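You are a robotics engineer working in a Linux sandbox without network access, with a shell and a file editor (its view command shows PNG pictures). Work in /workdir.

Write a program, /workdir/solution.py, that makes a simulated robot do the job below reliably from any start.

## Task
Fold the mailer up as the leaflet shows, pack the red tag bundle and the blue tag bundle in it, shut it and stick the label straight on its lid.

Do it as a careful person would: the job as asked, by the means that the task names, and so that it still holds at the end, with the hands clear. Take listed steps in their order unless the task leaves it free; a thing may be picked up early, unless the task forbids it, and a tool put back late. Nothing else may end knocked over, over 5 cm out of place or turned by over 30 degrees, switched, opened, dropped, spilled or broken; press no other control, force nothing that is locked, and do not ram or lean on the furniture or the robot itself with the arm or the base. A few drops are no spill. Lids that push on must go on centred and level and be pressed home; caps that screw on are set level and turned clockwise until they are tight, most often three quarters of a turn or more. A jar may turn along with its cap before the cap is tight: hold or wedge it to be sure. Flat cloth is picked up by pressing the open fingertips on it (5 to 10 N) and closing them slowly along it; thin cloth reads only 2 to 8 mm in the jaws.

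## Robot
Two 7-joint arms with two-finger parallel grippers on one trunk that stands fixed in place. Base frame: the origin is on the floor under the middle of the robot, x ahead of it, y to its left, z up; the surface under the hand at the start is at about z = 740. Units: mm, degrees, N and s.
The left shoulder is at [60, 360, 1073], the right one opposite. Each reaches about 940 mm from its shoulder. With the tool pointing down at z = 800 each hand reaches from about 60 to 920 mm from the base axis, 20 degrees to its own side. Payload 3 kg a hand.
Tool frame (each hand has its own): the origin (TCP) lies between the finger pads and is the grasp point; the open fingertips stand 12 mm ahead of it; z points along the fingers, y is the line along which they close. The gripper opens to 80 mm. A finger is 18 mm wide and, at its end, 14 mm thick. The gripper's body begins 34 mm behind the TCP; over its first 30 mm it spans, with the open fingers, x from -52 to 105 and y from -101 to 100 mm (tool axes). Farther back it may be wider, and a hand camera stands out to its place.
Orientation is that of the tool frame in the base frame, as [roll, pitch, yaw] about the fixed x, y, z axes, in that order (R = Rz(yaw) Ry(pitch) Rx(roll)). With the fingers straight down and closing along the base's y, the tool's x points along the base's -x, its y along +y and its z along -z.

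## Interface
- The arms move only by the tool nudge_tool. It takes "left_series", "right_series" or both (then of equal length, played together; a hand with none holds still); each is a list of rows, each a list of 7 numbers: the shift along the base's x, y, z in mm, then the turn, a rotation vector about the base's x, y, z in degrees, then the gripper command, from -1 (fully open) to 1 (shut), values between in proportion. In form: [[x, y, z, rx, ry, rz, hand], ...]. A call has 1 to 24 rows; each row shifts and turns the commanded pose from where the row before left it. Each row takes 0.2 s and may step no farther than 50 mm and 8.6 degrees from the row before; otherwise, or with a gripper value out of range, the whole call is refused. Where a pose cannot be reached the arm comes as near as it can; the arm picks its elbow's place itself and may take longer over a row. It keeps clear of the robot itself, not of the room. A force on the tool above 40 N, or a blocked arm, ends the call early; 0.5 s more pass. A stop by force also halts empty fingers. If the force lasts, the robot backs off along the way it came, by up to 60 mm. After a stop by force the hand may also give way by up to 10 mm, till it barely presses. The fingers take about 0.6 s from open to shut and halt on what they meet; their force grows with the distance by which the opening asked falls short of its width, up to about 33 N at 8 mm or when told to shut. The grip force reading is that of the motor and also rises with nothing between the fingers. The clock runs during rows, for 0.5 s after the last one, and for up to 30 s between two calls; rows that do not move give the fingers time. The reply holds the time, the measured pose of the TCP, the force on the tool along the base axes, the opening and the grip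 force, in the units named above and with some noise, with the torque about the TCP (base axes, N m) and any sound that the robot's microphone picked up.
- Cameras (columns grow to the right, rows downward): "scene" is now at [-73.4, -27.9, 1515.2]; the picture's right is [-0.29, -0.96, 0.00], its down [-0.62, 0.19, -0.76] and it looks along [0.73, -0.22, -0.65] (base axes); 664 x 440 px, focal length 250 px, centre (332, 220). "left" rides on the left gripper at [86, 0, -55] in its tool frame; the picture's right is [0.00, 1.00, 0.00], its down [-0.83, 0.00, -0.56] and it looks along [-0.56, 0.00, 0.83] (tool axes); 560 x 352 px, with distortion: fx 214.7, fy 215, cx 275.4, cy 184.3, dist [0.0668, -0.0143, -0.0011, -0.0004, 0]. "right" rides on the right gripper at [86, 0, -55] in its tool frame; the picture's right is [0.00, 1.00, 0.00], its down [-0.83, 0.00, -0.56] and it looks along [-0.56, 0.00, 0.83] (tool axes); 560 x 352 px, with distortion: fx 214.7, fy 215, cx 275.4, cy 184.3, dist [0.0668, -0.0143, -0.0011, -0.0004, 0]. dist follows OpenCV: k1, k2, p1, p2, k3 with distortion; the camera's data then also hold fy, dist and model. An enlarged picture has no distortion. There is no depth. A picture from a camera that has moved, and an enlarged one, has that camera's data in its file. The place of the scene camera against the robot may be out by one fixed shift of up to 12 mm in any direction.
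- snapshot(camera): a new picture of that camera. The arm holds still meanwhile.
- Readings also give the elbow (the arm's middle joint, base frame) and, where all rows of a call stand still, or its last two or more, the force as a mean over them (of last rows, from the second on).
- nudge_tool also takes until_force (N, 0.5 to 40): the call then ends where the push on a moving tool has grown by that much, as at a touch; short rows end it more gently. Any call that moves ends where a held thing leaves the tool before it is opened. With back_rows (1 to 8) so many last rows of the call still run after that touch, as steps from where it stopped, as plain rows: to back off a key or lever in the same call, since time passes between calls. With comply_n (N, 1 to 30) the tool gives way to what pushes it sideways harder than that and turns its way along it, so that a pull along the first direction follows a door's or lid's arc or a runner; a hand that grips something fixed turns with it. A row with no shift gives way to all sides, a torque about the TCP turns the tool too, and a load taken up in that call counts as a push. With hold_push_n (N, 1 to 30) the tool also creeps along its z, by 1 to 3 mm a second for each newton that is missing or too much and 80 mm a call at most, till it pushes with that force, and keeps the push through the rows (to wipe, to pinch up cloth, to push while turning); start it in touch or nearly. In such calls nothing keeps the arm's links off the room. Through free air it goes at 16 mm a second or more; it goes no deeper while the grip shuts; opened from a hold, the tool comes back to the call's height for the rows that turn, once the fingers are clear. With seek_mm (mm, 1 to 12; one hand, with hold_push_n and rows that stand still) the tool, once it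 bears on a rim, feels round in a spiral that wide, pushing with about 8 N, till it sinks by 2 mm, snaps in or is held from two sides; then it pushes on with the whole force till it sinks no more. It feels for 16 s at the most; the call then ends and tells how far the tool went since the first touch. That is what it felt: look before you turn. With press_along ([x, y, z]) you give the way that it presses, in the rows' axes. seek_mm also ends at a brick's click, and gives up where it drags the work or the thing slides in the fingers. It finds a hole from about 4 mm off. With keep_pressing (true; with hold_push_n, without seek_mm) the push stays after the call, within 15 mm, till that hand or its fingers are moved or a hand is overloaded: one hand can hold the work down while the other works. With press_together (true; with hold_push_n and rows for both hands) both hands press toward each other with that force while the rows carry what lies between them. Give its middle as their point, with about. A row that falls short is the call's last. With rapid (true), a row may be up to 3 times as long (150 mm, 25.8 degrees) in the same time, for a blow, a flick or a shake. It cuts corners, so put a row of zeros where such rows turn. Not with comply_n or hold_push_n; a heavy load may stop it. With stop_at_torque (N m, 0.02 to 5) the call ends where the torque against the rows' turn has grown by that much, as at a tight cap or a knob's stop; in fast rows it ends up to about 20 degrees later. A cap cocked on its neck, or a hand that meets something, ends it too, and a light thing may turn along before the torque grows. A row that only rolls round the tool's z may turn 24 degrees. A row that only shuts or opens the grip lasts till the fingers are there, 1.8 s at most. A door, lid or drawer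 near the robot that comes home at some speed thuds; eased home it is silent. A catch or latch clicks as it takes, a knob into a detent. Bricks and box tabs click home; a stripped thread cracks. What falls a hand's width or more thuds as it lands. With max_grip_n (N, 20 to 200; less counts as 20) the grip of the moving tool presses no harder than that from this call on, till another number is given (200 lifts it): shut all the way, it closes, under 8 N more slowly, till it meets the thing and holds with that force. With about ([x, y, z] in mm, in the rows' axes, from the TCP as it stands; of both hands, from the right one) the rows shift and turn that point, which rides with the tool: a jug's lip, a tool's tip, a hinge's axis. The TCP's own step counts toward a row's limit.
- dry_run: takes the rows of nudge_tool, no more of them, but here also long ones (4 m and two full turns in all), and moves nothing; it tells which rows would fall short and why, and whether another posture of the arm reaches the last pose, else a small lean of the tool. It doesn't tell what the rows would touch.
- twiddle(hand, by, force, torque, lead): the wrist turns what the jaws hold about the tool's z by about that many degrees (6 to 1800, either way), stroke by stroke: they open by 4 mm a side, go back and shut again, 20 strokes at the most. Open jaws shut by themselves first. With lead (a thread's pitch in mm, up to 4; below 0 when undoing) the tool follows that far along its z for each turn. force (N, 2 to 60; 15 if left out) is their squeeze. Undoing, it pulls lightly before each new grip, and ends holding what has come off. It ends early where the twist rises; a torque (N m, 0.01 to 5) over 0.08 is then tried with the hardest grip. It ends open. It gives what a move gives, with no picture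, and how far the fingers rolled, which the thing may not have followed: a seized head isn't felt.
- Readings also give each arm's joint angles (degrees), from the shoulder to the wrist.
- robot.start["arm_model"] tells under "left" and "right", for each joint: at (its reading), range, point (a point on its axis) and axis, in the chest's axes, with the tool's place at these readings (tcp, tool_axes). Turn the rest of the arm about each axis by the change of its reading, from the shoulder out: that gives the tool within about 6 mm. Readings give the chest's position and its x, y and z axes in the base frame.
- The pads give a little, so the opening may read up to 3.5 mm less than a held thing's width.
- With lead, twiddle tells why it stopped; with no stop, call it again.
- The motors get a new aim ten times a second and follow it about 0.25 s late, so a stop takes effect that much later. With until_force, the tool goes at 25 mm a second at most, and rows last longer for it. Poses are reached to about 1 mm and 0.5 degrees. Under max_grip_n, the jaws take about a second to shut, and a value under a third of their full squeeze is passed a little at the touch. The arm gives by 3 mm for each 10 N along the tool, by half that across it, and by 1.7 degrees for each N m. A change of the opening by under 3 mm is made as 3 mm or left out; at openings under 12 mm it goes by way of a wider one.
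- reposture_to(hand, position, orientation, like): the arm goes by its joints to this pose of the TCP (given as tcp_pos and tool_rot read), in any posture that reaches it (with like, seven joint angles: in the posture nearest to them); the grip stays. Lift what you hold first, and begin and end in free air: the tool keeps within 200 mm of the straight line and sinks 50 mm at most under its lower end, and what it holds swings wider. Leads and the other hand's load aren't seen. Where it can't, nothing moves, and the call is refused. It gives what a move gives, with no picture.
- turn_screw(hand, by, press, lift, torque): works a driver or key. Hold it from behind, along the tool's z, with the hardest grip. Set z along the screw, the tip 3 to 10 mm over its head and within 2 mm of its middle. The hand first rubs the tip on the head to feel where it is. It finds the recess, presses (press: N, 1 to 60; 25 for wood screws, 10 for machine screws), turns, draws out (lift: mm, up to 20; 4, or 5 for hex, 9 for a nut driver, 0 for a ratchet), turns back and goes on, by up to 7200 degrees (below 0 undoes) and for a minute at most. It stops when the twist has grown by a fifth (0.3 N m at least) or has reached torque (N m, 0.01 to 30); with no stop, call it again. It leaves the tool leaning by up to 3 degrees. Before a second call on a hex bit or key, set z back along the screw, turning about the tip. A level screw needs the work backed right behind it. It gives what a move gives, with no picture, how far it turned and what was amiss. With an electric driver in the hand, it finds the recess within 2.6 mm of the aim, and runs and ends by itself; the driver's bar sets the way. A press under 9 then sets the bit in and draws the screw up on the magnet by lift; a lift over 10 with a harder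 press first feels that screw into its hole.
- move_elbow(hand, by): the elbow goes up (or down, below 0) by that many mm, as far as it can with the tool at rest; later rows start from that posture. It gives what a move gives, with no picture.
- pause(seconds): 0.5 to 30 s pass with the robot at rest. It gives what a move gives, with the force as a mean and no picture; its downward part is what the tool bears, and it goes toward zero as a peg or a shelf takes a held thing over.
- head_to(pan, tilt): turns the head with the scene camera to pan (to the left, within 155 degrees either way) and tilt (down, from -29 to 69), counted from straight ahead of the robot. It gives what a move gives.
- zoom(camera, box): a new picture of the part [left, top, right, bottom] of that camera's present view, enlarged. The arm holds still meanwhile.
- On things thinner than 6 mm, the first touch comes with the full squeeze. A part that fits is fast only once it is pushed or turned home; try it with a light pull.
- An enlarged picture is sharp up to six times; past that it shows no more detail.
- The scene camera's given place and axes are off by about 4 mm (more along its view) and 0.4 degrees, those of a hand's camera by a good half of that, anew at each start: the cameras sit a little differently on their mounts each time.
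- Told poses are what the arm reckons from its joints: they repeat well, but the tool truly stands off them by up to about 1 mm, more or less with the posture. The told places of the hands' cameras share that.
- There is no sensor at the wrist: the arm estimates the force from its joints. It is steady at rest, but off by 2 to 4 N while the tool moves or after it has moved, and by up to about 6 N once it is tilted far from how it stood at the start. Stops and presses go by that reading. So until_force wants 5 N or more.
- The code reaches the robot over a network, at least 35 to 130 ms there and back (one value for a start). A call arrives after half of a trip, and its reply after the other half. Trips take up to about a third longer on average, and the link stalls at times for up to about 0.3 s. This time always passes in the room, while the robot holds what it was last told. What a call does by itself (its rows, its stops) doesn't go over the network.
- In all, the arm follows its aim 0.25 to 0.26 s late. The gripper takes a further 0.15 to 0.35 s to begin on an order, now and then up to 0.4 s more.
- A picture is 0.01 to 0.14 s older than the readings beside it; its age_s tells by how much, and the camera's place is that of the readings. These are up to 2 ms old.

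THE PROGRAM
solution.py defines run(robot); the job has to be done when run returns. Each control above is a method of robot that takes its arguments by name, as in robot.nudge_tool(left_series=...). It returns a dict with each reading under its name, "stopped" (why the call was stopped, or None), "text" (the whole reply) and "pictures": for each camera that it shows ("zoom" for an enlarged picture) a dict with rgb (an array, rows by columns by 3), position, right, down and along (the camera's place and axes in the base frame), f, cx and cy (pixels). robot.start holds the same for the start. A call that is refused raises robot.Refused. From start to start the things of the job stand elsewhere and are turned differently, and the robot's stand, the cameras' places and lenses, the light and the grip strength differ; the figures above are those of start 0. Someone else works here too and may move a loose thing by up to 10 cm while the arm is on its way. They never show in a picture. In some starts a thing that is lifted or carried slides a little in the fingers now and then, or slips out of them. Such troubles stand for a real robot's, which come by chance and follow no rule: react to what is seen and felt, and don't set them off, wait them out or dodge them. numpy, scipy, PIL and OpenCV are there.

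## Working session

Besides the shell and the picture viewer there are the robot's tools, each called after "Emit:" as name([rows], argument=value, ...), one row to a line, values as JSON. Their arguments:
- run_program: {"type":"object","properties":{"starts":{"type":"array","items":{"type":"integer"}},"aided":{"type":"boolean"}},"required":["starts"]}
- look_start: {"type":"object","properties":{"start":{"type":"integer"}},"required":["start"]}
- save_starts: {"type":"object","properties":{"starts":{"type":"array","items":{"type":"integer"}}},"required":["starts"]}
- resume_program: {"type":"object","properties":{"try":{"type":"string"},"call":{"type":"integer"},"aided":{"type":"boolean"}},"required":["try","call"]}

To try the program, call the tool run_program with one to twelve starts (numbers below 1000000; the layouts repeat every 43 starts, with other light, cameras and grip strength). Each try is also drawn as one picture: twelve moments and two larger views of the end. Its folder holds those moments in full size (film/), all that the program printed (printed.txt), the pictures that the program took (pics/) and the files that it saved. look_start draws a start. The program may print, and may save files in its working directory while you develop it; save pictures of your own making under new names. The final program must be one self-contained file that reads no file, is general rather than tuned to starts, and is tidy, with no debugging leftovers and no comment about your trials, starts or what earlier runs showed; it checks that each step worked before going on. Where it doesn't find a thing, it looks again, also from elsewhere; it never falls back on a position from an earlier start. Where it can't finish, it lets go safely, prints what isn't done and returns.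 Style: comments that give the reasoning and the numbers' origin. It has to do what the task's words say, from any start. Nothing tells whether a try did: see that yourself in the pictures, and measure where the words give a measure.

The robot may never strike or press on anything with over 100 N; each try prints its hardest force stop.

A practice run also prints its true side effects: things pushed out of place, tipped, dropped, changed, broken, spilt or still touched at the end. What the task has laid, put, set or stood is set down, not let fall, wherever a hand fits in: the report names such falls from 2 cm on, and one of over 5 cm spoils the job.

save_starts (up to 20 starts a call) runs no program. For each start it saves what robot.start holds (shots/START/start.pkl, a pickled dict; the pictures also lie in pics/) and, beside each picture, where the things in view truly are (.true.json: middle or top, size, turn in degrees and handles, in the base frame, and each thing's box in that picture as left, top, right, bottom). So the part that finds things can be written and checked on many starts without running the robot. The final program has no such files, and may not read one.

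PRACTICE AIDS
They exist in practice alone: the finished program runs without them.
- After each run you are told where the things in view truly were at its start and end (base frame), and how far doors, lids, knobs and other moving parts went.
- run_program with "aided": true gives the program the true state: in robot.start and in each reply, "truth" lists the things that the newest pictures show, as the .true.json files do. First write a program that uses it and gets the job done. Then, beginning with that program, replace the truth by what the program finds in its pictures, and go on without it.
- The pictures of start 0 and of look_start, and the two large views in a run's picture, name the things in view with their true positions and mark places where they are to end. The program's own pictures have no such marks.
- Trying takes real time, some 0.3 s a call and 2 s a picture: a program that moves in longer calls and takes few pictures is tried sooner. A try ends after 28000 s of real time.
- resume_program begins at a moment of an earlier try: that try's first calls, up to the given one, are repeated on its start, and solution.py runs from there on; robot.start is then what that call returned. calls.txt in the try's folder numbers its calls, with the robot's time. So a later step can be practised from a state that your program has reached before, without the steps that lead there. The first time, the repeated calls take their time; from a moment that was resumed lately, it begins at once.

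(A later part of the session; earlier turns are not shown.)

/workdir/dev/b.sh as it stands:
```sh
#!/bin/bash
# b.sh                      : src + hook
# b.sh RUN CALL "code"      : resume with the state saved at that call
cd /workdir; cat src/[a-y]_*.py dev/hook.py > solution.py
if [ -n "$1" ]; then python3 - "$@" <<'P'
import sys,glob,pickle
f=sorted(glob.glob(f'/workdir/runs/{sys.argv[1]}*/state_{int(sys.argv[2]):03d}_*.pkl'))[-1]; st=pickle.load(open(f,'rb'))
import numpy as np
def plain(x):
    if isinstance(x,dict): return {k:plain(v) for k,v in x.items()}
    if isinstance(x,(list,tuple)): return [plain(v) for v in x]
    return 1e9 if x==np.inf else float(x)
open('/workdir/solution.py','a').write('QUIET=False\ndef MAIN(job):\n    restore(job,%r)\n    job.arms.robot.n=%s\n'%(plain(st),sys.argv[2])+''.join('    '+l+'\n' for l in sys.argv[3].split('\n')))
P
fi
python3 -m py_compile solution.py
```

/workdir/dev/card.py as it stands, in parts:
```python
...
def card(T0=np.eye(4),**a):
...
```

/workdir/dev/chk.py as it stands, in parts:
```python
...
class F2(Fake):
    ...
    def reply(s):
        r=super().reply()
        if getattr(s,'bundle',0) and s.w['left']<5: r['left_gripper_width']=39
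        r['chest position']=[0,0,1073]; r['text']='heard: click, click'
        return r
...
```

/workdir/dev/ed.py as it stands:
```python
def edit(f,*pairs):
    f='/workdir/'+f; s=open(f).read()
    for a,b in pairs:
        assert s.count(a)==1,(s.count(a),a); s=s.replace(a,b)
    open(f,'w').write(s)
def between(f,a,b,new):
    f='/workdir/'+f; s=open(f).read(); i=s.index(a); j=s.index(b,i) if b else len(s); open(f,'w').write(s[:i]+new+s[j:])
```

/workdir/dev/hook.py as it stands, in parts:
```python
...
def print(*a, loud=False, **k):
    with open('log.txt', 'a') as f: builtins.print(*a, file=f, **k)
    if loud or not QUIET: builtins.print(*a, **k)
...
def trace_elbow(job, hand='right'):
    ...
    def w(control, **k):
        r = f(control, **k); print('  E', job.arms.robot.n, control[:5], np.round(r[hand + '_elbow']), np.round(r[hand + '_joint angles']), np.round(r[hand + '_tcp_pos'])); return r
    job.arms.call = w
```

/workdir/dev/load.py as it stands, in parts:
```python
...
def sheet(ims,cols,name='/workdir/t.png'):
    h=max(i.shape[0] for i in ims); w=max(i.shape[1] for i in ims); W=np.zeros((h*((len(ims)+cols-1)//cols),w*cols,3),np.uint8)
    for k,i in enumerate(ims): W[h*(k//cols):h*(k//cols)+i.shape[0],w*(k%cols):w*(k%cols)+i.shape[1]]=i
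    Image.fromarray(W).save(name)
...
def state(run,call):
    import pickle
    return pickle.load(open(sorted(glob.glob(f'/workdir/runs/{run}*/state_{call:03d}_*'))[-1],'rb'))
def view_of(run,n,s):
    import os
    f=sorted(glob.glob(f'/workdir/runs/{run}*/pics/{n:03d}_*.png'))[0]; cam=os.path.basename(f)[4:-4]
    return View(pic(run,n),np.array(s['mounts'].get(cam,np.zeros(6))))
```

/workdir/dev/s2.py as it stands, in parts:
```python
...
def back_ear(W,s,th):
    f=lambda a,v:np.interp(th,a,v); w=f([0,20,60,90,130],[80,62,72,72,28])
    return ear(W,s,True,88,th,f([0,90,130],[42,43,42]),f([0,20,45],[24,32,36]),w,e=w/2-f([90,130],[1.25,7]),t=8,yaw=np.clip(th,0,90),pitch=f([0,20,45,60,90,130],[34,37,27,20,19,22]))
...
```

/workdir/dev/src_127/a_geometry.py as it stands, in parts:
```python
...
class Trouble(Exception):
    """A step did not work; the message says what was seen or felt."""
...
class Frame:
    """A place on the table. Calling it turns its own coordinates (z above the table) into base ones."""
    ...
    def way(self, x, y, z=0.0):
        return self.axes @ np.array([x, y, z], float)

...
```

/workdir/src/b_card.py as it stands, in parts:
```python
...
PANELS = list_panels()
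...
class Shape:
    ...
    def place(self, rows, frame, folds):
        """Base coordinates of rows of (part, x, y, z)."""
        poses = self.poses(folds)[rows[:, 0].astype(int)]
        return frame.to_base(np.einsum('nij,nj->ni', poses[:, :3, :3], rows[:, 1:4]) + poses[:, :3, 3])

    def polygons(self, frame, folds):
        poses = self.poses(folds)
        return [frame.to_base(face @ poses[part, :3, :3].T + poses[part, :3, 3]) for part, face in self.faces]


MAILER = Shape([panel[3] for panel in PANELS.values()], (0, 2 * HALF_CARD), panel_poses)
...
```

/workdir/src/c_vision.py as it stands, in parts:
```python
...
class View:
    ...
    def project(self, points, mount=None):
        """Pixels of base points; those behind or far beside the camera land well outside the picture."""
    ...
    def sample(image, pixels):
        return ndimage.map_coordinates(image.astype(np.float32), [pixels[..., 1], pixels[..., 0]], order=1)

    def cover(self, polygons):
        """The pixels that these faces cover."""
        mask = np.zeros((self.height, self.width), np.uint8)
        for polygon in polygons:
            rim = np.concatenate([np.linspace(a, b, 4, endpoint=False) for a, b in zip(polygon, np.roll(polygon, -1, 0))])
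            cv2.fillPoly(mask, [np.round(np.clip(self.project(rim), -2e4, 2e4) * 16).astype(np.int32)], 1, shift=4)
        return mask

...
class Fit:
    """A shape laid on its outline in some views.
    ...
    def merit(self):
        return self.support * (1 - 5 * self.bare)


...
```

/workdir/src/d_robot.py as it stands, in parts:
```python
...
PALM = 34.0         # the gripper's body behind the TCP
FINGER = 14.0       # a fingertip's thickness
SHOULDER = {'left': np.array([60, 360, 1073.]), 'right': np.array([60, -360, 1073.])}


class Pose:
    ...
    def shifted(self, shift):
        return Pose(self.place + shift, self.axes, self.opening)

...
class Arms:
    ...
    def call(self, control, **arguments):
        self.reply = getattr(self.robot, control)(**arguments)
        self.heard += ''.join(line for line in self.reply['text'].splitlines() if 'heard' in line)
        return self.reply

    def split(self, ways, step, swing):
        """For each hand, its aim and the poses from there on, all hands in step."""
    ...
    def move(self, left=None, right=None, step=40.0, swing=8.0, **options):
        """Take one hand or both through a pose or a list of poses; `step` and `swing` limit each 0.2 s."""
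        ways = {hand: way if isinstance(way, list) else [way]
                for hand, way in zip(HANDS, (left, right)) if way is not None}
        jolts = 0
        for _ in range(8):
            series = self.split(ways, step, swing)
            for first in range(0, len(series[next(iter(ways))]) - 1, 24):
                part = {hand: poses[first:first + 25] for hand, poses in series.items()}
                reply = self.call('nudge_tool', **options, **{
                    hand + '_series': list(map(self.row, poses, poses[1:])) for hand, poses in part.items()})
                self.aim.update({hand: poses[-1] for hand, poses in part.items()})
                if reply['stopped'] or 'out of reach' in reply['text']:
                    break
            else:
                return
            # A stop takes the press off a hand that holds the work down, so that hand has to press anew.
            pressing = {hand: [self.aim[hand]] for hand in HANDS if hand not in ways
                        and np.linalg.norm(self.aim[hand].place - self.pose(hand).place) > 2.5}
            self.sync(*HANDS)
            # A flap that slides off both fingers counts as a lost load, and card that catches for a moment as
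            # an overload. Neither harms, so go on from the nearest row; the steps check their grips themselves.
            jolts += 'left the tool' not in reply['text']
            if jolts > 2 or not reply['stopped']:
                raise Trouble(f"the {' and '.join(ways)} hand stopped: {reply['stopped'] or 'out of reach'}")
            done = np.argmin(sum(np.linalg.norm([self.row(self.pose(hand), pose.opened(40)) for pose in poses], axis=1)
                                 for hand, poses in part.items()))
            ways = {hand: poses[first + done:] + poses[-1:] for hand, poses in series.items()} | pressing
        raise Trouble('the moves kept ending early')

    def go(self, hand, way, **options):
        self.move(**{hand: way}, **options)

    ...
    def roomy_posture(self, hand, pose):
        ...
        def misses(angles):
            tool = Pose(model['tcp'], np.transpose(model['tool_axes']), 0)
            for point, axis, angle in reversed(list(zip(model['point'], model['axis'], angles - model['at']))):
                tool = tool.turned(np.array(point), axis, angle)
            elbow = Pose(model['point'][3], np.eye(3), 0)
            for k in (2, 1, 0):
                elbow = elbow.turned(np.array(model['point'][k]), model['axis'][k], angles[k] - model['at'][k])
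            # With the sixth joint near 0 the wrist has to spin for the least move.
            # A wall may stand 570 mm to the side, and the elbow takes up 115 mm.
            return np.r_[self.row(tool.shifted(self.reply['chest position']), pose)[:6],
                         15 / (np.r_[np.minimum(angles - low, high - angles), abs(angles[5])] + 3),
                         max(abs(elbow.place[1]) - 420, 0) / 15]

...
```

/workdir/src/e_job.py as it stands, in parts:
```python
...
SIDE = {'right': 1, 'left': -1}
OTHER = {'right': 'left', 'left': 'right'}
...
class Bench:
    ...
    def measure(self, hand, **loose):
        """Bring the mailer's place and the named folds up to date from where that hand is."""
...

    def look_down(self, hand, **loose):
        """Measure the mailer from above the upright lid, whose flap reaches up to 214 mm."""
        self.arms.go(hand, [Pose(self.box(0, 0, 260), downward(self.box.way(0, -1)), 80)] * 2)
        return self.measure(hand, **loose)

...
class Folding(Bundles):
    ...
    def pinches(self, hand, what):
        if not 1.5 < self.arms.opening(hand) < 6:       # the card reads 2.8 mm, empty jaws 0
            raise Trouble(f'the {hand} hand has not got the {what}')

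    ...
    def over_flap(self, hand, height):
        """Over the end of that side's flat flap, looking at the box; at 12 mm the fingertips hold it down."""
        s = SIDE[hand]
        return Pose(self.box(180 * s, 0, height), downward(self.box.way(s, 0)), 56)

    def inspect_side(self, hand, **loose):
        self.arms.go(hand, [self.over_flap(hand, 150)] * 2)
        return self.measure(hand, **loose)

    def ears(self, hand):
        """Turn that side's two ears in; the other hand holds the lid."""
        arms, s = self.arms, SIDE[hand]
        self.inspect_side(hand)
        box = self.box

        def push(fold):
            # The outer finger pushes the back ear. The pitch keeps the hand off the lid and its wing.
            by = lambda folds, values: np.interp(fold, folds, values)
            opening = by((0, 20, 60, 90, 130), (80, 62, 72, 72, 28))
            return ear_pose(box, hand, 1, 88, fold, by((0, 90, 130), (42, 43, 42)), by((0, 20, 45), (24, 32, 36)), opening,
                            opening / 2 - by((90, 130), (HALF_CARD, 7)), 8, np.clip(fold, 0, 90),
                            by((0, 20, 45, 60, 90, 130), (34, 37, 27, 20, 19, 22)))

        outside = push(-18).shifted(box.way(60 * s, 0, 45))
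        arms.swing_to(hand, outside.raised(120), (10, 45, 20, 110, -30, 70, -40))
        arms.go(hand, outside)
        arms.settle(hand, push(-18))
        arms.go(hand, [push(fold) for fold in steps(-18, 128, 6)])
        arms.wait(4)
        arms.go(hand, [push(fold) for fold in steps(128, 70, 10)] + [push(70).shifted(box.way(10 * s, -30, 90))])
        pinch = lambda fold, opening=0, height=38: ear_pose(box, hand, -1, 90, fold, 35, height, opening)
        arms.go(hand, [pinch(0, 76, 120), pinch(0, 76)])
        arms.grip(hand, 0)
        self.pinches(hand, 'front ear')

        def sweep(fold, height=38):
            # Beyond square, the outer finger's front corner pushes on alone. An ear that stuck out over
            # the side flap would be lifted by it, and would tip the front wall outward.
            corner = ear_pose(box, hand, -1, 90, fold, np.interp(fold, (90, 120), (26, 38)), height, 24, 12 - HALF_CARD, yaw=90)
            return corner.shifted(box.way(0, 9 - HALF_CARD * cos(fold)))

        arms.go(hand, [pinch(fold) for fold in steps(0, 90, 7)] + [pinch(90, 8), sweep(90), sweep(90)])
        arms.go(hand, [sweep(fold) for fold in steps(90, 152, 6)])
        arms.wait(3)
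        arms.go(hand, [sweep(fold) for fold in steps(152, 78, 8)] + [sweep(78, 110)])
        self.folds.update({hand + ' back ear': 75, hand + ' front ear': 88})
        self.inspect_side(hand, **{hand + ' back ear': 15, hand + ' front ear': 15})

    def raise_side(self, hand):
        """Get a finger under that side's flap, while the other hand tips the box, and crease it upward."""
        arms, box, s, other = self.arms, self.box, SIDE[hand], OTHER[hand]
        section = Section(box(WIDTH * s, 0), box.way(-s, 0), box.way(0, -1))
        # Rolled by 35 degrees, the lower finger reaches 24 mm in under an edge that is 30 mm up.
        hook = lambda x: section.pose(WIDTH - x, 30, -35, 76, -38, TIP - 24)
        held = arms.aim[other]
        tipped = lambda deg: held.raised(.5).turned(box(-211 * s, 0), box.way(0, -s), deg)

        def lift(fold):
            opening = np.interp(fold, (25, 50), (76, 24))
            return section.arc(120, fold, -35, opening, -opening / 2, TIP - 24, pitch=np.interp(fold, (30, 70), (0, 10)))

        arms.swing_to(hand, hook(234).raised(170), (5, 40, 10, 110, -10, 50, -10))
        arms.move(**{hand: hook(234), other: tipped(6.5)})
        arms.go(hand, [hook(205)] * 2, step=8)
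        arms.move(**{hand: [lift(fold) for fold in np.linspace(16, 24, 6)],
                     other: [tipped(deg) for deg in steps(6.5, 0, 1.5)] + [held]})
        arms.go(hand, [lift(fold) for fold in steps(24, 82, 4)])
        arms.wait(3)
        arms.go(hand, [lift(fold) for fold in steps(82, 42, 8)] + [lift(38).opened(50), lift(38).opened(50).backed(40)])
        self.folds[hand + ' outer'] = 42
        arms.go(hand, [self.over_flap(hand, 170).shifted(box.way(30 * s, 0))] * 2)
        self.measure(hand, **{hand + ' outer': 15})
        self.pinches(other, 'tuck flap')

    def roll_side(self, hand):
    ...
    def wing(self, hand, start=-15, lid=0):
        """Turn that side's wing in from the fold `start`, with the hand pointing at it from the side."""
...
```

```bash
cd /workdir; cat > dev/hyp.py <<'E'
exec(open('/workdir/dev/load.py').read())
import re,os
for run in sys.argv[1:]:
    calls=[l.split() for l in open(glob.glob(f'/workdir/runs/{run}/calls.txt')[0])]
    pn={}; k=0
    for c in calls:
        if c[-1] in('snapshot','zoom'): k+=1; pn[int(c[0])]=k
    log=open(f'/workdir/runs/{run}/log.txt').read().splitlines()
    for i,l in enumerate(log):
        m=re.match(r'(\d+) (ears|raise_side) (.)',l)
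        if not m: continue
        n=int(m[1]); hand={'r':'right','l':'left'}[m[3]]; s=state(run,n)
        files=sorted(glob.glob(f'/workdir/runs/{run}/pics/*.png'))
        def V(n):
            f=[f for f in files if int(os.path.basename(f)[:3])==n][0]; return view_of(run,n,s)
        prev=[int(re.match(r'\s*(\d+)',x)[1]) for x in log[:i-1] if ' measure ' in x][-1]
        names={hand+' back ear':0,hand+' front ear':-28} if m[2]=='ears' else {hand+' outer':0}
        for tag,c,st in (('after',n,s),('before',prev,state(run,prev))):
            v=V(pn[c]); o=[]
            for name,b in names.items():
                F=lambda a:Fit([v],MAILER,Frame(*st['box']),{**st['folds'],name:a},{name:10}).merit()
                o.append('%s %.0f/%.0f'%(name,F(s['folds'][name]),F(b)))
            print(run,m[2],tag,*o)
E
ls runs/137_start1/pics | head -12; OMP_NUM_THREADS=1 python3 dev/hyp.py 137_start1 137_start6 137_start9
```

```text
000_left.json
000_left.png
000_right.json
000_right.png
000_scene.json
000_scene.png
005_scene.json
005_scene.png
006_zoom.json
006_zoom.png
010_left.json
010_left.png
137_start1 ears after right back ear -2/-2 right front ear -2/-2Traceback (most recent call last):
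  File "/workdir/dev/hyp.py", line 19, in <module>
    v=V(pn[c]); o=[]
  File "/workdir/dev/hyp.py", line 15, in V
    f=[f for f in files if int(os.path.basename(f)[:3])==n][0]; return view_of(run,n,s)
      ~~~~~~~~~~~~~~~~~~~~~~~~~~~~~~~~~~~~~~~~~~~~~~~~~~~~~^^^
IndexError: list index out of range
```

```bash
cd /workdir; sed -i 's/v=V(pn\[c\])/v=V(c+1)/' dev/hyp.py;  OMP_NUM_THREADS=1 python3 dev/hyp.py 137_start1 137_start6 137_start9
```

```text
Traceback (most recent call last):
  File "/workdir/dev/hyp.py", line 19, in <module>
    v=V(c+1); o=[]
  File "/workdir/dev/hyp.py", line 15, in V
    f=[f for f in files if int(os.path.basename(f)[:3])==n][0]; return view_of(run,n,s)
      ~~~~~~~~~~~~~~~~~~~~~~~~~~~~~~~~~~~~~~~~~~~~~~~~~~~~~^^^
IndexError: list index out of range
```

```bash
cd /workdir; ls runs/137_start1/pics/*.png | sed 's/.*\///' | tr '\n' ' ' | cut -c1-900; echo; grep -E 'snapshot|zoom' runs/137_start1/calls.txt | cut -d' ' -f1 | tr '\n' ' '
```

```text
000_left.png 000_right.png 000_scene.png 005_scene.png 006_zoom.png 010_left.png 014_left.png 016_left.png 027_left.png 029_left.png 040_left.png 041_right.png 043_left.png 044_right.png 053_left.png 054_right.png 056_left.png 057_right.png 065_left.png 066_right.png 070_left.png 072_left.png 076_right.png 079_right.png 085_left.png 086_right.png 105_left.png 128_right.png 139_right.png 157_right.png 167_right.png 185_right.png 188_right.png 191_left.png 208_left.png 218_left.png 241_left.png 252_left.png 255_right.png 267_right.png 271_right.png 285_left.png 287_left.png 292_left.png 299_left.png 303_left.png 305_left.png 310_left.png 317_left.png 322_right.png 326_right.png 343_right.png 346_right.png 349_right.png 358_left.png 375_right.png 377_right.png 

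4 5 8 11 13 21 23 31 32 34 35 42 43 45 46 52 53 56 58 61 63 68 69 83 102 111 126 135 150 153 156 171 180 200 210 213 224 228 240 242 247 254 257 259 264 271 275 279 295 298 301 309 325 327 
```

```bash
cd /workdir; python3 - <<'E'
s=open('dev/hyp.py').read()
s=s.replace("f=[f for f in files if int(os.path.basename(f)[:3])==n][0]; return view_of(run,n,s)","return view_of(run,int(os.path.basename(files[2+n])[:3]),s)").replace("v=V(c+1)","v=V(pn[c])")
open('dev/hyp.py','w').write(s)
E
OMP_NUM_THREADS=1 python3 dev/hyp.py 137_start1 137_start6 137_start9
```

```text
137_start1 ears after right back ear 215/220 right front ear 214/153
137_start1 ears before right back ear 185/199 right front ear 181/202
137_start1 raise_side after right outer 171/128
137_start1 raise_side before right outer 195/213
137_start1 ears after left back ear 227/240 left front ear 224/178
137_start1 ears before left back ear 182/198 left front ear 173/199
137_start1 raise_side after left outer 148/95
137_start1 raise_side before left outer 240/232
137_start6 ears after right back ear 275/293 right front ear 275/215
137_start6 ears before right back ear 245/262 right front ear 221/263
137_start6 raise_side after right outer 216/118
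137_start6 raise_side before right outer 231/277
137_start6 ears after left back ear 237/232 left front ear 224/165
137_start6 ears before left back ear 189/191 left front ear 168/190
137_start6 raise_side after left outer 190/90
137_start6 raise_side before left outer 231/216
137_start9 ears after right back ear 201/203 right front ear 195/156
137_start9 ears before right back ear 176/192 right front ear 162/189
137_start9 raise_side after right outer 151/71
137_start9 raise_side before right outer 197/200
137_start9 ears after left back ear 223/228 left front ear 226/168
137_start9 ears before left back ear 175/188 left front ear 187/212
137_start9 raise_side after left outer 168/92
137_start9 raise_side before left outer 222/221
```

```bash
cd /workdir; python3 - <<'E'
s=open('dev/hyp.py').read()
s=s.replace("""                F=lambda a:Fit([v],MAILER,Frame(*st['box']),{**st['folds'],name:a},{name:10}).merit()
                o.append('%s %.0f/%.0f'%(name,F(s['folds'][name]),F(b)))""","""                rows=MAILER.inside[MAILER.inside[:,0]==list(PANELS).index(name.replace('outer','inner'))]
                P=v.project(MAILER.place(rows,Frame(*st['box']),{**st['folds'],name:b}))
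                o.append('%s %d %.2f'%(name,len(rows),v.sample(v.table&v.clear,P).mean()))""")
open('dev/hyp2.py','w').write(s)
E
OMP_NUM_THREADS=1 python3 dev/hyp2.py 137_start1 137_start6 137_start9
```

```text
137_start1 ears after right back ear 14 0.53 right front ear 14 0.93
137_start1 ears before right back ear 14 0.00 right front ear 14 0.00
137_start1 raise_side after right outer 22 0.86
137_start1 raise_side before right outer 22 0.00
137_start1 ears after left back ear 14 0.50 left front ear 14 0.93
137_start1 ears before left back ear 14 0.00 left front ear 14 0.00
137_start1 raise_side after left outer 22 1.00
137_start1 raise_side before left outer 22 0.00
137_start6 ears after right back ear 14 0.54 right front ear 14 0.93
137_start6 ears before right back ear 14 0.00 right front ear 14 0.02
137_start6 raise_side after right outer 22 0.86
137_start6 raise_side before right outer 22 0.00
137_start6 ears after left back ear 14 0.50 left front ear 14 0.93
137_start6 ears before left back ear 14 0.00 left front ear 14 0.01
137_start6 raise_side after left outer 22 1.00
137_start6 raise_side before left outer 22 0.00
137_start9 ears after right back ear 14 0.51 right front ear 14 0.93
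137_start9 ears before right back ear 14 0.00 right front ear 14 0.10
137_start9 raise_side after right outer 22 0.86
137_start9 raise_side before right outer 22 0.00
137_start9 ears after left back ear 14 0.50 left front ear 14 0.93
137_start9 ears before left back ear 14 0.00 left front ear 14 0.06
137_start9 raise_side after left outer 22 0.95
137_start9 raise_side before left outer 22 0.00
```

```bash
cd /workdir; python3 - <<'E'
import sys; sys.path.insert(0,'dev')
from ed import *
f='src/e_job.py'
edit(f,("""    def look_down(self, hand, **loose):""","""    def has_left(self, view, panel, folds):
        \"\"\"Whether the table shows where a panel lay with these folds; card would hide all of it.\"\"\"
        rows = MAILER.inside[MAILER.inside[:, 0] == list(PANELS).index(panel)]
        pixels = view.project(MAILER.place(rows, self.box, {**self.folds, **folds}))
        return view.sample(view.table & view.clear, pixels).mean() > .25

    def look_down(self, hand, **loose):"""),
("""    def ears(self, hand):
        \"\"\"Turn that side's two ears in; the other hand holds the lid.\"\"\"
        arms, s = self.arms, SIDE[hand]
        self.inspect_side(hand)
        box = self.box

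        def push(fold):
            # The outer finger pushes the back ear. The pitch keeps the hand off the lid and its wing.
""","""    def back_ear(self, hand):
        arms, box, s = self.arms, self.box, SIDE[hand]

        def push(fold):
            # The outer finger pushes the ear. The pitch keeps the hand off the lid and its wing.
"""),
("""+ [push(70).shifted(box.way(10 * s, -30, 90))])
        pinch = lambda""","""+ [push(70).shifted(box.way(10 * s, -30, 90))])

    def front_ear(self, hand):
        arms, box = self.arms, self.box
        pinch = lambda"""),
("""        self.folds.update({hand + ' back ear': 75, hand + ' front ear': 88})
        self.inspect_side(hand, **{hand + ' back ear': 15, hand + ' front ear': 15})

    def raise_side(self, hand):
""","""
    def ears(self, hand):
        \"\"\"Turn that side's two ears in; the other hand holds the lid.\"\"\"
        back, front = hand + ' back ear', hand + ' front ear'
        to_do = [(back, 0, self.back_ear), (front, -28, self.front_ear)]
        self.inspect_side(hand)
        for _ in range(2):
            for _, _, turn_in in to_do:
                turn_in(hand)
            self.folds.update({back: 75, front: 88})
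            view = self.inspect_side(hand, **{back: 15, front: 15}).views[0]
            to_do = [(ear, was, turn_in) for ear, was, turn_in in to_do if not self.has_left(view, ear, {ear: was})]
            if not to_do:
                return
        raise Trouble(f'the {to_do[0][0]} does not stay turned in')

    def lift_flap(self, hand):
"""),
("""        self.folds[hand + ' outer'] = 42
        arms.go(hand, [self.over_flap(hand, 170).shifted(box.way(30 * s, 0))] * 2)
        self.measure(hand, **{hand + ' outer': 15})
        self.pinches(other, 'tuck flap')
""","""
    def raise_side(self, hand):
        outer = hand + ' outer'
        for _ in range(3):
            self.lift_flap(hand)
            self.pinches(OTHER[hand], 'tuck flap')
            self.folds[outer] = 42
            self.arms.go(hand, [self.over_flap(hand, 170).shifted(self.box.way(30 * SIDE[hand], 0))] * 2)
            if self.has_left(self.measure(hand, **{outer: 15}).views[0], hand + ' inner', {outer: 0}):
                return
        raise Trouble(f'the {hand} side flap does not come up')
"""))
edit('src/d_robot.py',("""                raise Trouble(f"the {' and '.join(ways)} hand stopped: {reply['stopped'] or 'out of reach'}")
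""","""                raise Trouble(f"the {' and '.join(ways)} hand stopped: {reply['stopped'] or 'out of reach'}")
            if 'blocked' in reply['stopped'] and reply['right_elbow'][1] < -ELBOW_ROOM:
                self.call('move_elbow', hand='right', by=40)        # raised, it comes in from the wall
"""),
("""FINGER = 14.0       # a fingertip's thickness
""","""FINGER = 14.0       # a fingertip's thickness
ELBOW_ROOM = 420.0  # a wall may stand 570 mm to the side, and the elbow takes up 120 mm
"""),
("""            # A wall may stand 570 mm to the side, and the elbow takes up 115 mm.
""",""),("abs(elbow.place[1]) - 420","abs(elbow.place[1]) - ELBOW_ROOM"))
E
dev/b.sh
```

```text
(no output)
```

Emit:
run_program(starts=[33,25,8,41], aided=true)

```text
start 33: the program ran to its end; ended at 445 s after 236 calls; force stops 0; side effects: order box flap is still touched; picture: runs/141_start33/film.png
truly, at the start (base frame, mm): mailer middle [642.0, 30.0, 741.0], turned 157.0 degrees; red tag bundle middle [541.0, 202.0, 748.0], turned -155.0 degrees; mailer inside top [641.0, 26.0, 743.0], turned 157.0 degrees; blue tag bundle middle [670.0, 255.0, 748.0], turned 73.0 degrees; label middle [650.0, -345.0, 815.0], turned -120.0 degrees; label feeder middle [685.0, -365.0, 777.0], turned -120.0 degrees; head plate middle [590.0, 497.0, 758.0], turned 0.0 degrees; mailer tuck flap middle [547.0, -191.0, 741.0], turned to -0.0 degrees (shut 90.0, open 0.0); mailer left lid wing middle [667.0, -160.0, 741.0], turned to 0.0 degrees (shut 90.0, open 0.0); mailer lid middle [578.0, -120.0, 741.0], turned to -0.0 degrees (shut 90.0, open 0.0); plate rest middle [590.0, 536.0, 746.0], turned -90.0 degrees; mailer right front ear middle [575.0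, 147.0, 741.0], turned to -0.0 degrees (shut 90.0, open 0.0); stripper plate middle [590.0, 575.0, 756.0], turned 0.0 degrees; mailer left back ear middle [710.0, -88.0, 741.0], turned to 0.0 degrees (shut 90.0, open 0.0); mailer back wall middle [610.0, -46.0, 741.0], turned to -0.0 degrees (shut 90.0, open 0.0); mailer right lid wing middle [488.0, -82.0, 741.0], turned to 0.0 degrees (shut 90.0, open 0.0)
truly, at the end (base frame, mm): mailer middle [593.0, -48.0, 742.0], turned -108.0 degrees; red tag bundle middle [444.0, 491.0, 748.0], turned 90.0 degrees; mailer inside top [597.0, -50.0, 743.0], turned -108.0 degrees; blue tag bundle middle [444.0, 381.0, 748.0], turned 90.0 degrees; label middle [650.0, -345.0, 815.0], turned -120.0 degrees; mailer tuck flap middle [641.0, -64.0, 928.0], turned to -1.2 degrees (shut 90.0, open 0.0); mailer right lid wing middle [614.0, -158.0, 852.0], turned to -1.3 degrees (shut 90.0, open 0.0); mailer lid middle [643.0, -65.0, 851.0], turned to 3.4 degrees (shut 90.0, open 0.0); mailer left lid wing middle [674.0, 28.0, 852.0], turned to -1.1 degrees (shut 90.0, open 0.0); mailer left inner wall middle [649.0, 123.0, 743.0], turned to 1.1 degrees (shut 90.0, open 0.0); mailer left wall top middle [639.0, 93.0, 742.0], turned to 1.1 degrees (shut 90.0, open 0.0); mailer left back ear middle [651.0, 28.0, 769.0], turned to 76.8 degrees (shut 90.0, open 0.0); mailer left front ear middle [591.0, 44.0, 769.0], turned to 85.2 degrees (shut 90.0, open 0.0); mailer right wall top middle [567.0, -130.0, 799.0], turned to 89.4 degrees (shut 90.0, open 0.0); mailer left outer wall middle [629.0, 63.0, 742.0], turned to 0.1 degrees (shut 90.0, open 0.0); mailer right back ear middle [596.0, -139.0, 769.0], turned to 89.5 degrees (shut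 90.0, open 0.0)
truly, parts that move: mailer tuck flap turns from 90 (shut) to 0 (open) degrees: -0 at the start, -16.7 to 9 on the way, -1.2 at the end; mailer left lid wing turns from 90 (shut) to 0 (open) degrees: 0 at the start, -1.8 to 0.1 on the way, -1.1 at the end; mailer lid turns from 90 (shut) to 0 (open) degrees: -0 at the start, -0.4 to 15.4 on the way, 3.4 at the end; mailer right front ear turns from 90 (shut) to 0 (open) degrees: -0 at the start, -60.9 to 148.7 on the way, 89.5 at the end; mailer left back ear turns from 90 (shut) to 0 (open) degrees: 0 at the start, -1.3 to 131.5 on the way, 76.8 at the end; mailer back wall turns from 90 (shut) to 0 (open) degrees: -0 at the start, -0 to 89.8 on the way, 88.9 at the end; mailer right lid wing turns from 90 (shut) to 0 (open) degrees: 0 at the start, -1.4 to 0.1 on the way, -1.3 at the end; mailer left outer wall turns from 90 (shut) to 0 (open) degrees: -0 at the start, -0 to 0.2 on the way, 0.1 at the end
   !16 ['stopped in row 10 (left hand): the held thing left the tool; the commanded pose is now the measured one']
   !39 ['stopped in row 11 (left hand): the held thing left the tool; the commanded pose is now the measured one']
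TROUBLE 233 the left back ear does not stay turned in [('ears', 1219)]
left [-180.6   -2.2  149.2] [-0.8  0.2  0.9] 55.8 [ -2.  31.  26. 108. -18.  46. -75.]
right [ 48.4  50.8 203.6] [0.1 1.6 3.4] 2.6 [ 24.  16.  -2. 122.  40.  30. -83.]

start 25: the program ran to its end; ended at 751 s after 362 calls; force stops 0; side effects: none; picture: runs/141_start25/film.png
truly, at the start (base frame, mm): mailer middle [594.0, 1.0, 741.0], turned -111.0 degrees; red tag bundle middle [866.0, 290.0, 748.0], turned -177.0 degrees; mailer inside top [598.0, 0.0, 743.0], turned -111.0 degrees; blue tag bundle middle [770.0, 162.0, 748.0], turned -175.0 degrees; label middle [591.0, -361.0, 815.0], turned -103.0 degrees; mailer right wall top middle [541.0, -138.0, 741.0], turned to 0.0 degrees (shut 90.0, open 0.0); mailer right inner wall middle [530.0, -167.0, 741.0], turned to 0.0 degrees (shut 90.0, open 0.0); mailer right back ear middle [632.0, -129.0, 741.0], turned to 0.0 degrees (shut 90.0, open 0.0); mailer right outer wall middle [553.0, -108.0, 741.0], turned to -0.0 degrees (shut 90.0, open 0.0); mailer left front ear middle [557.0, 131.0, 741.0], turned to -0.0 degrees (shut 90.0, open 0.0); mailer right lid wing middle [713.0, -149.0, 741.0], turned to 0.0 degrees (shut 90.0, open 0.0); mailer right front ear middle [480.0, -72.0, 741.0], turned to -0.0 degrees (shut 90.0, open 0.0); mailer left inner wall middle [658.0, 169.0, 741.0], turned to 0.0 degrees (shut 90.0, open 0.0); mailer left wall top middle [647.0, 140.0, 741.0], turned to 0.0 degrees (shut 90.0, open 0.0); label feeder middle [631.0, -370.0, 777.0], turned -103.0 degrees; mailer left outer wall middle [636.0, 110.0, 741.0], turned to -0.0 degrees (shut 90.0, open 0.0)
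truly, at the end (base frame, mm): mailer middle [609.0, -58.0, 741.0], turned -109.0 degrees; red tag bundle middle [602.0, -89.0, 751.0], turned 161.0 degrees; mailer inside top [612.0, -59.0, 743.0], turned -109.0 degrees; blue tag bundle middle [623.0, -32.0, 751.0], turned 162.0 degrees; label middle [601.0, -77.0, 798.0], turned -109.0 degrees; label feeder middle [631.0, -369.0, 777.0], turned -103.0 degrees; mailer right wall top middle [582.0, -139.0, 799.0], turned to 89.6 degrees (shut 90.0, open 0.0); head plate middle [690.0, 497.0, 758.0], turned 0.0 degrees; mailer right outer wall middle [580.0, -142.0, 770.0], turned to 89.5 degrees (shut 90.0, open 0.0); mailer right front ear middle [553.0, -129.0, 769.0], turned to 89.5 degrees (shut 90.0, open 0.0); plate rest middle [690.0, 536.0, 746.0], turned -90.0 degrees; stripper plate middle [690.0, 575.0, 756.0], turned 0.0 degrees; mailer right lid wing middle [585.0, -132.0, 775.0], turned to 88.9 degrees (shut 90.0, open 0.0); mailer right inner wall middle [583.0, -135.0, 771.0], turned to 89.7 degrees (shut 90.0, open 0.0); mailer right back ear middle [610.0, -148.0, 768.0], turned to 89.5 degrees (shut 90.0, open 0.0); hole punch middle [725.0, 670.0, 770.0], turned -90.0 degrees
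truly, parts that move: mailer right wall top turns from 90 (shut) to 0 (open) degrees: 0 at the start, -0.1 to 94.9 on the way, 89.6 at the end; mailer right inner wall turns from 90 (shut) to 0 (open) degrees: 0 at the start, 0 to 101.9 on the way, 89.7 at the end; mailer right back ear turns from 90 (shut) to 0 (open) degrees: 0 at the start, -6.8 to 126.9 on the way, 89.5 at the end; mailer right outer wall turns from 90 (shut) to 0 (open) degrees: -0 at the start, -1.2 to 90.4 on the way, 89.5 at the end; mailer left front ear turns from 90 (shut) to 0 (open) degrees: -0 at the start, -59.3 to 153.3 on the way, 89.5 at the end; mailer right lid wing turns from 90 (shut) to 0 (open) degrees: 0 at the start, -1.3 to 156.9 on the way, 88.9 at the end; mailer right front ear turns from 90 (shut) to 0 (open) degrees: -0 at the start, -59.3 to 145.2 on the way, 89.5 at the end; mailer left inner wall turns from 90 (shut) to 0 (open) degrees: 0 at the start, 0 to 109.1 on the way, 90.2 at the end
   !30 ['stopped in row 5 (left hand): the held thing left the tool; the commanded pose is now the measured one']
END lid 91.5 label 20.6,-1.4,-0.2 [797.0, 800.0]

start 8: the program ran to its end; ended at 398 s after 193 calls; force stops 0; side effects: order box flap is still touched; picture: runs/141_start8/film.png
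truly, at the start (base frame, mm): mailer middle [511.0, -70.0, 741.0], turned -59.0 degrees; red tag bundle middle [380.0, 292.0, 748.0], turned 126.0 degrees; mailer inside top [514.0, -68.0, 743.0], turned -59.0 degrees; blue tag bundle middle [573.0, 160.0, 748.0], turned -167.0 degrees; label middle [498.0, -342.0, 815.0], turned -102.0 degrees; mailer right front ear middle [497.0, -204.0, 741.0], turned to -0.0 degrees (shut 90.0, open 0.0); mailer right outer wall middle [571.0, -170.0, 741.0], turned to -0.0 degrees (shut 90.0, open 0.0); label feeder middle [538.0, -351.0, 777.0], turned -102.0 degrees; mailer right wall top middle [587.0, -197.0, 741.0], turned to 0.0 degrees (shut 90.0, open 0.0); mailer front wall middle [440.0, -112.0, 741.0], turned to 0.0 degrees (shut 90.0, open 0.0); mailer right inner wall middle [603.0, -224.0, 741.0], turned to 0.0 degrees (shut 90.0, open 0.0); mailer left lid wing middle [601.0, 98.0, 741.0], turned to 0.0 degrees (shut 90.0, open 0.0); mailer right back ear middle [636.0, -121.0, 741.0], turned to 0.0 degrees (shut 90.0, open 0.0); mailer left back ear middle [525.0, 65.0, 741.0], turned to 0.0 degrees (shut 90.0, open 0.0); mailer back wall middle [582.0, -27.0, 741.0], turned to -0.0 degrees (shut 90.0, open 0.0); mailer left inner wall middle [418.0, 85.0, 741.0], turned to 0.0 degrees (shut 90.0, open 0.0)
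truly, at the end (base frame, mm): mailer middle [565.0, -52.0, 742.0], turned -108.0 degrees; red tag bundle middle [656.0, 341.0, 748.0], turned 180.0 degrees; mailer inside top [568.0, -53.0, 743.0], turned -108.0 degrees; blue tag bundle middle [658.0, 421.0, 748.0], turned -180.0 degrees; label middle [498.0, -342.0, 815.0], turned -102.0 degrees; mailer tuck flap middle [611.0, -67.0, 928.0], turned to -2.0 degrees (shut 90.0, open 0.0); mailer right lid wing middle [584.0, -161.0, 852.0], turned to -1.4 degrees (shut 90.0, open 0.0); mailer lid middle [614.0, -68.0, 851.0], turned to 3.3 degrees (shut 90.0, open 0.0); mailer left lid wing middle [644.0, 25.0, 852.0], turned to -1.2 degrees (shut 90.0, open 0.0); mailer left inner wall middle [620.0, 120.0, 743.0], turned to 1.1 degrees (shut 90.0, open 0.0); mailer left wall top middle [611.0, 90.0, 742.0], turned to 1.1 degrees (shut 90.0, open 0.0); mailer left back ear middle [622.0, 25.0, 769.0], turned to 76.1 degrees (shut 90.0, open 0.0); mailer left front ear middle [562.0, 40.0, 769.0], turned to 87.1 degrees (shut 90.0, open 0.0); mailer right wall top middle [538.0, -133.0, 799.0], turned to 89.4 degrees (shut 90.0, open 0.0); mailer left outer wall middle [601.0, 60.0, 742.0], turned to 0.1 degrees (shut 90.0, open 0.0); mailer right back ear middle [567.0, -142.0, 769.0], turned to 89.5 degrees (shut 90.0, open 0.0)
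truly, parts that move: mailer right front ear turns from 90 (shut) to 0 (open) degrees: -0 at the start, -71.6 to 150.1 on the way, 89.5 at the end; mailer right outer wall turns from 90 (shut) to 0 (open) degrees: -0 at the start, -0.2 to 90.4 on the way, 89.5 at the end; mailer right wall top turns from 90 (shut) to 0 (open) degrees: 0 at the start, -0.1 to 97.7 on the way, 89.4 at the end; mailer front wall turns from 90 (shut) to 0 (open) degrees: 0 at the start, 0 to 160.9 on the way, 89.6 at the end; mailer right inner wall turns from 90 (shut) to 0 (open) degrees: 0 at the start, 0 to 100.3 on the way, 89.9 at the end; mailer left lid wing turns from 90 (shut) to 0 (open) degrees: 0 at the start, -1.2 to 0.1 on the way, -1.2 at the end; mailer right back ear turns from 90 (shut) to 0 (open) degrees: 0 at the start, -7.4 to 132.5 on the way, 89.5 at the end; mailer left back ear turns from 90 (shut) to 0 (open) degrees: 0 at the start, -1.2 to 130.4 on the way, 76.1 at the end
   !88 ['stopped in row 13 (right hand): the arm was blocked (forearm on something outside); the commanded pose is now the measur']
TROUBLE 190 the left back ear does not stay turned in [('ears', 1219)]
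left [-178.9   -2.9  149.7] [-0.8 -0.6  0.3] 55.7 [ 15.  24.   8. 115.  -4.  42. -82.]
right [ 50.7  49.3 202.8] [0.5 0.7 2.6] 2.9 [ 10.  12.  14. 129.  37.  26. -81.]

start 41: the program ran to its end; ended at 470 s after 248 calls; force stops 0; side effects: order box flap is still touched; picture: runs/141_start41/film.png
truly, at the start (base frame, mm): mailer middle [588.0, -147.0, 741.0], turned 139.0 degrees; red tag bundle middle [427.0, 151.0, 748.0], turned -23.0 degrees; mailer inside top [586.0, -150.0, 743.0], turned 139.0 degrees; blue tag bundle middle [625.0, 184.0, 748.0], turned -13.0 degrees; label middle [595.0, -363.0, 815.0], turned -110.0 degrees; mailer lid middle [481.0, -271.0, 741.0], turned to -0.0 degrees (shut 90.0, open 0.0); mailer back wall middle [534.0, -210.0, 741.0], turned to -0.0 degrees (shut 90.0, open 0.0); mailer right lid wing middle [407.0, -207.0, 741.0], turned to 0.0 degrees (shut 90.0, open 0.0); mailer tuck flap middle [430.0, -329.0, 741.0], turned to -0.0 degrees (shut 90.0, open 0.0); mailer right back ear middle [453.0, -137.0, 741.0], turned to 0.0 degrees (shut 90.0, open 0.0); mailer left lid wing middle [554.0, -335.0, 741.0], turned to 0.0 degrees (shut 90.0, open 0.0); mailer left back ear middle [617.0, -280.0, 741.0], turned to 0.0 degrees (shut 90.0, open 0.0); label feeder middle [633.0, -377.0, 777.0], turned -110.0 degrees; mailer right outer wall middle [500.0, -71.0, 741.0], turned to -0.0 degrees (shut 90.0, open 0.0); mailer right wall top middle [476.0, -50.0, 741.0], turned to 0.0 degrees (shut 90.0, open 0.0); mailer left outer wall middle [676.0, -224.0, 741.0], turned to -0.0 degrees (shut 90.0, open 0.0)
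truly, at the end (base frame, mm): mailer middle [591.0, -51.0, 742.0], turned -108.0 degrees; red tag bundle middle [704.0, 340.0, 748.0], turned -1.0 degrees; mailer inside top [595.0, -53.0, 743.0], turned -108.0 degrees; blue tag bundle middle [709.0, 420.0, 748.0], turned 0.0 degrees; label middle [595.0, -363.0, 815.0], turned -110.0 degrees; mailer tuck flap middle [637.0, -67.0, 928.0], turned to -1.3 degrees (shut 90.0, open 0.0); mailer left lid wing middle [671.0, 25.0, 852.0], turned to -1.4 degrees (shut 90.0, open 0.0); mailer right lid wing middle [609.0, -161.0, 852.0], turned to -1.4 degrees (shut 90.0, open 0.0); mailer lid middle [640.0, -68.0, 851.0], turned to 2.6 degrees (shut 90.0, open 0.0); mailer left inner wall middle [648.0, 119.0, 743.0], turned to 1.1 degrees (shut 90.0, open 0.0); mailer left wall top middle [638.0, 90.0, 742.0], turned to 1.0 degrees (shut 90.0, open 0.0); mailer left back ear middle [649.0, 24.0, 769.0], turned to 78.1 degrees (shut 90.0, open 0.0); mailer left front ear middle [589.0, 40.0, 769.0], turned to 87.9 degrees (shut 90.0, open 0.0); mailer right wall top middle [564.0, -132.0, 799.0], turned to 89.6 degrees (shut 90.0, open 0.0); mailer left outer wall middle [628.0, 60.0, 742.0], turned to 0.2 degrees (shut 90.0, open 0.0); mailer right back ear middle [593.0, -142.0, 769.0], turned to 89.5 degrees (shut 90.0, open 0.0)
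truly, parts that move: mailer lid turns from 90 (shut) to 0 (open) degrees: -0 at the start, -0.7 to 14.6 on the way, 2.6 at the end; mailer back wall turns from 90 (shut) to 0 (open) degrees: -0 at the start, -0 to 90.2 on the way, 90.2 at the end; mailer right lid wing turns from 90 (shut) to 0 (open) degrees: 0 at the start, -1.5 to 0.1 on the way, -1.4 at the end; mailer tuck flap turns from 90 (shut) to 0 (open) degrees: -0 at the start, -15.7 to 8.7 on the way, -1.3 at the end; mailer right back ear turns from 90 (shut) to 0 (open) degrees: 0 at the start, -8.6 to 129 on the way, 89.5 at the end; mailer left lid wing turns from 90 (shut) to 0 (open) degrees: 0 at the start, -1.4 to 0.1 on the way, -1.4 at the end; mailer left back ear turns from 90 (shut) to 0 (open) degrees: 0 at the start, -1.2 to 133.8 on the way, 78.1 at the end; mailer right outer wall turns from 90 (shut) to 0 (open) degrees: -0 at the start, -1.5 to 90.4 on the way, 89.5 at the end
   !16 ['stopped in row 11 (left hand): the held thing left the tool; the commanded pose is now the measured one']
   !134 ['stopped in row 12 (right hand): the arm was blocked (forearm on something outside); the commanded pose is now the measur']
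TROUBLE 245 the left back ear does not stay turned in [('ears', 1219)]
left [-179.9   -4.4  149.7] [-2.7 -0.7 -1.2] 55.9 [  0.  30.  24. 108. -16.  46. -75.]
right [ 46.   48.  202.7] [-1.7  0.5  3.7] 2.9 [  5.  16.  18. 124.  31.  26. -76.]
```

```bash
cd /workdir; cat > dev/hyp3.py <<'E'
exec(open('/workdir/dev/load.py').read())
import re,os
ims=[]
for run in sys.argv[1:]:
    files=sorted(glob.glob(f'/workdir/runs/{run}/pics/*_left.png'))
    sts=sorted(glob.glob(f'/workdir/runs/{run}/state_*_measure.pkl')); s=state(run,int(sts[-1].split('_')[-2]))
    v=view_of(run,int(os.path.basename(files[-2])[:3]),s); name='left back ear'
    rows=MAILER.inside[MAILER.inside[:,0]==list(PANELS).index(name)]
    P=v.project(MAILER.place(rows,Frame(*s['box']),{**s['folds'],name:0}))
    a=v.data['rgb'].copy(); b=(np.dstack([v.card,v.table,v.paper])*255).astype(np.uint8)
    for p in P:
        for im in(a,b): cv2.circle(im,tuple(np.round(p).astype(int).tolist()),1,(0,0,255),-1)
    print(v.sample(v.table,P).round(1)); ims+=[a,b]
sheet(ims,2)
E
python3 dev/hyp3.py 141_start33 141_start8; grep -h elbow runs/141_*/log.txt
```

```text
[0.  0.9 1.  0.  0.  1.  0.  0.  0.  0.2 0.  0.  0.  0. ]
[0. 0. 0. 0. 0. 0. 0. 0. 0. 0. 0. 0. 0. 0.]
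141 ears r elbow (-449, 127)
136 front_wall elbow (-442, 134)
182 ears r elbow (-443, 168)
90 front_wall elbow (-451, 88)
136 ears r elbow (-445, 122)
```

View /workdir/t.png

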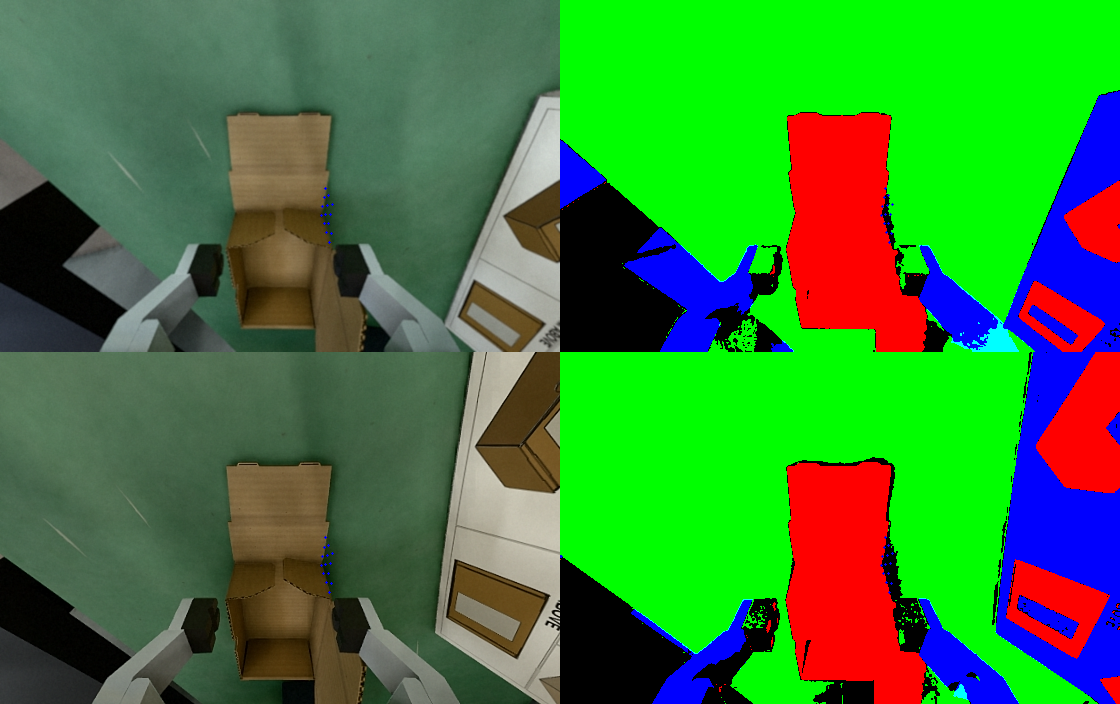

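```bash
cd /workdir; python3 - <<'E'
import sys; sys.path.insert(0,'dev')
from ed import *
f='src/e_job.py'
between(f,"    def has_left(","    def look_down(",'''    def has_left(self, view, fold, was):
        """Whether the card is gone from where it would stand out, were that fold still at the angle `was`."""
        then, now = (view.cover(MAILER.polygons(self.box, folds)) for folds in ({**self.folds, fold: was}, self.folds))
        beyond = (then > now) & view.clear
        return view.card[beyond].sum() <= .6 * beyond.sum()

''')
edit(f,("self.has_left(view, ear, {ear: was})","self.has_left(view, ear, was)"),("hand + ' inner', {outer: 0})","outer, 0)"))
s=open('dev/hyp2.py').read()
i=s.index("                rows=MAILER"); j=s.index("            print(run")
s=s[:i]+"""                fo={**st['folds'],name:s['folds'][name]}; then,now=(v.cover(MAILER.polygons(Frame(*st['box']),f)) for f in({**fo,name:b},fo)); B=(then>now)&v.clear
                o.append('%s %d %.2f'%(name,B.sum(),v.card[B].mean()))
"""+s[j:]
open('dev/hyp2.py','w').write(s)
E
OMP_NUM_THREADS=1 python3 dev/hyp2.py 137_start1 141_start25 141_start8 141_start33 141_start41 | cut -c5-; ls runs/141_start8 | grep -E 'get_hold|back_wall'
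```

```text
start1 ears after right back ear 492 0.00 right front ear 1293 0.00
start1 ears before right back ear 519 0.87 right front ear 1250 0.90
start1 raise_side after right outer 6272 0.00
start1 raise_side before right outer 8209 0.93
start1 ears after left back ear 550 0.00 left front ear 1262 0.00
start1 ears before left back ear 557 0.89 left front ear 1295 0.89
start1 raise_side after left outer 7148 0.00
start1 raise_side before left outer 9331 0.96
start25 ears after right back ear 537 0.00 right front ear 1269 0.00
start25 ears before right back ear 528 0.94 right front ear 1263 0.92
start25 raise_side after right outer 6637 0.00
start25 raise_side before right outer 8413 0.96
start25 ears after left back ear 551 0.00 left front ear 1209 0.00
start25 ears before left back ear 526 0.00 left front ear 1244 0.00
start25 raise_side after left outer 7183 0.01
start25 raise_side before left outer 9391 0.97
start8 ears after right back ear 574 0.00 right front ear 1307 0.00
start8 ears before right back ear 523 0.90 right front ear 1062 0.90
start8 raise_side after right outer 6474 0.00
start8 raise_side before right outer 8338 0.96
start33 ears after right back ear 572 0.00 right front ear 1408 0.00
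start33 ears before right back ear 543 0.96 right front ear 1191 0.92
start33 raise_side after right outer 6724 0.00
start33 raise_side before right outer 8737 0.93
start41 ears after right back ear 542 0.00 right front ear 1328 0.00
start41 ears before right back ear 478 0.91 right front ear 1213 0.92
start41 raise_side after right outer 6120 0.00
start41 raise_side before right outer 8053 0.95
state_084_get_hold.pkl
state_119_back_wall.pkl
```

```bash
cd /workdir; sed -i 's/view.card\[beyond\].sum() <= .6 \* beyond.sum()/view.card[beyond].sum() <= beyond.sum() \/ 2/' src/e_job.py; python3 - <<'E'
import sys; sys.path.insert(0,'dev')
from ed import *
edit('dev/hook.py',("""        r = f(control, **k); print('  E',""","""        r = f(control, **k)
        if control != 'pause': print('  E',"""),("np.round(r[hand + '_tcp_pos'])); return r","np.round(r[hand + '_tcp_pos']))\n        return r"))
E
dev/b.sh 141_start8 84 "trace_elbow(job)
go_on(job,'front_wall','front_wall')"
```

```text
(no output)
```

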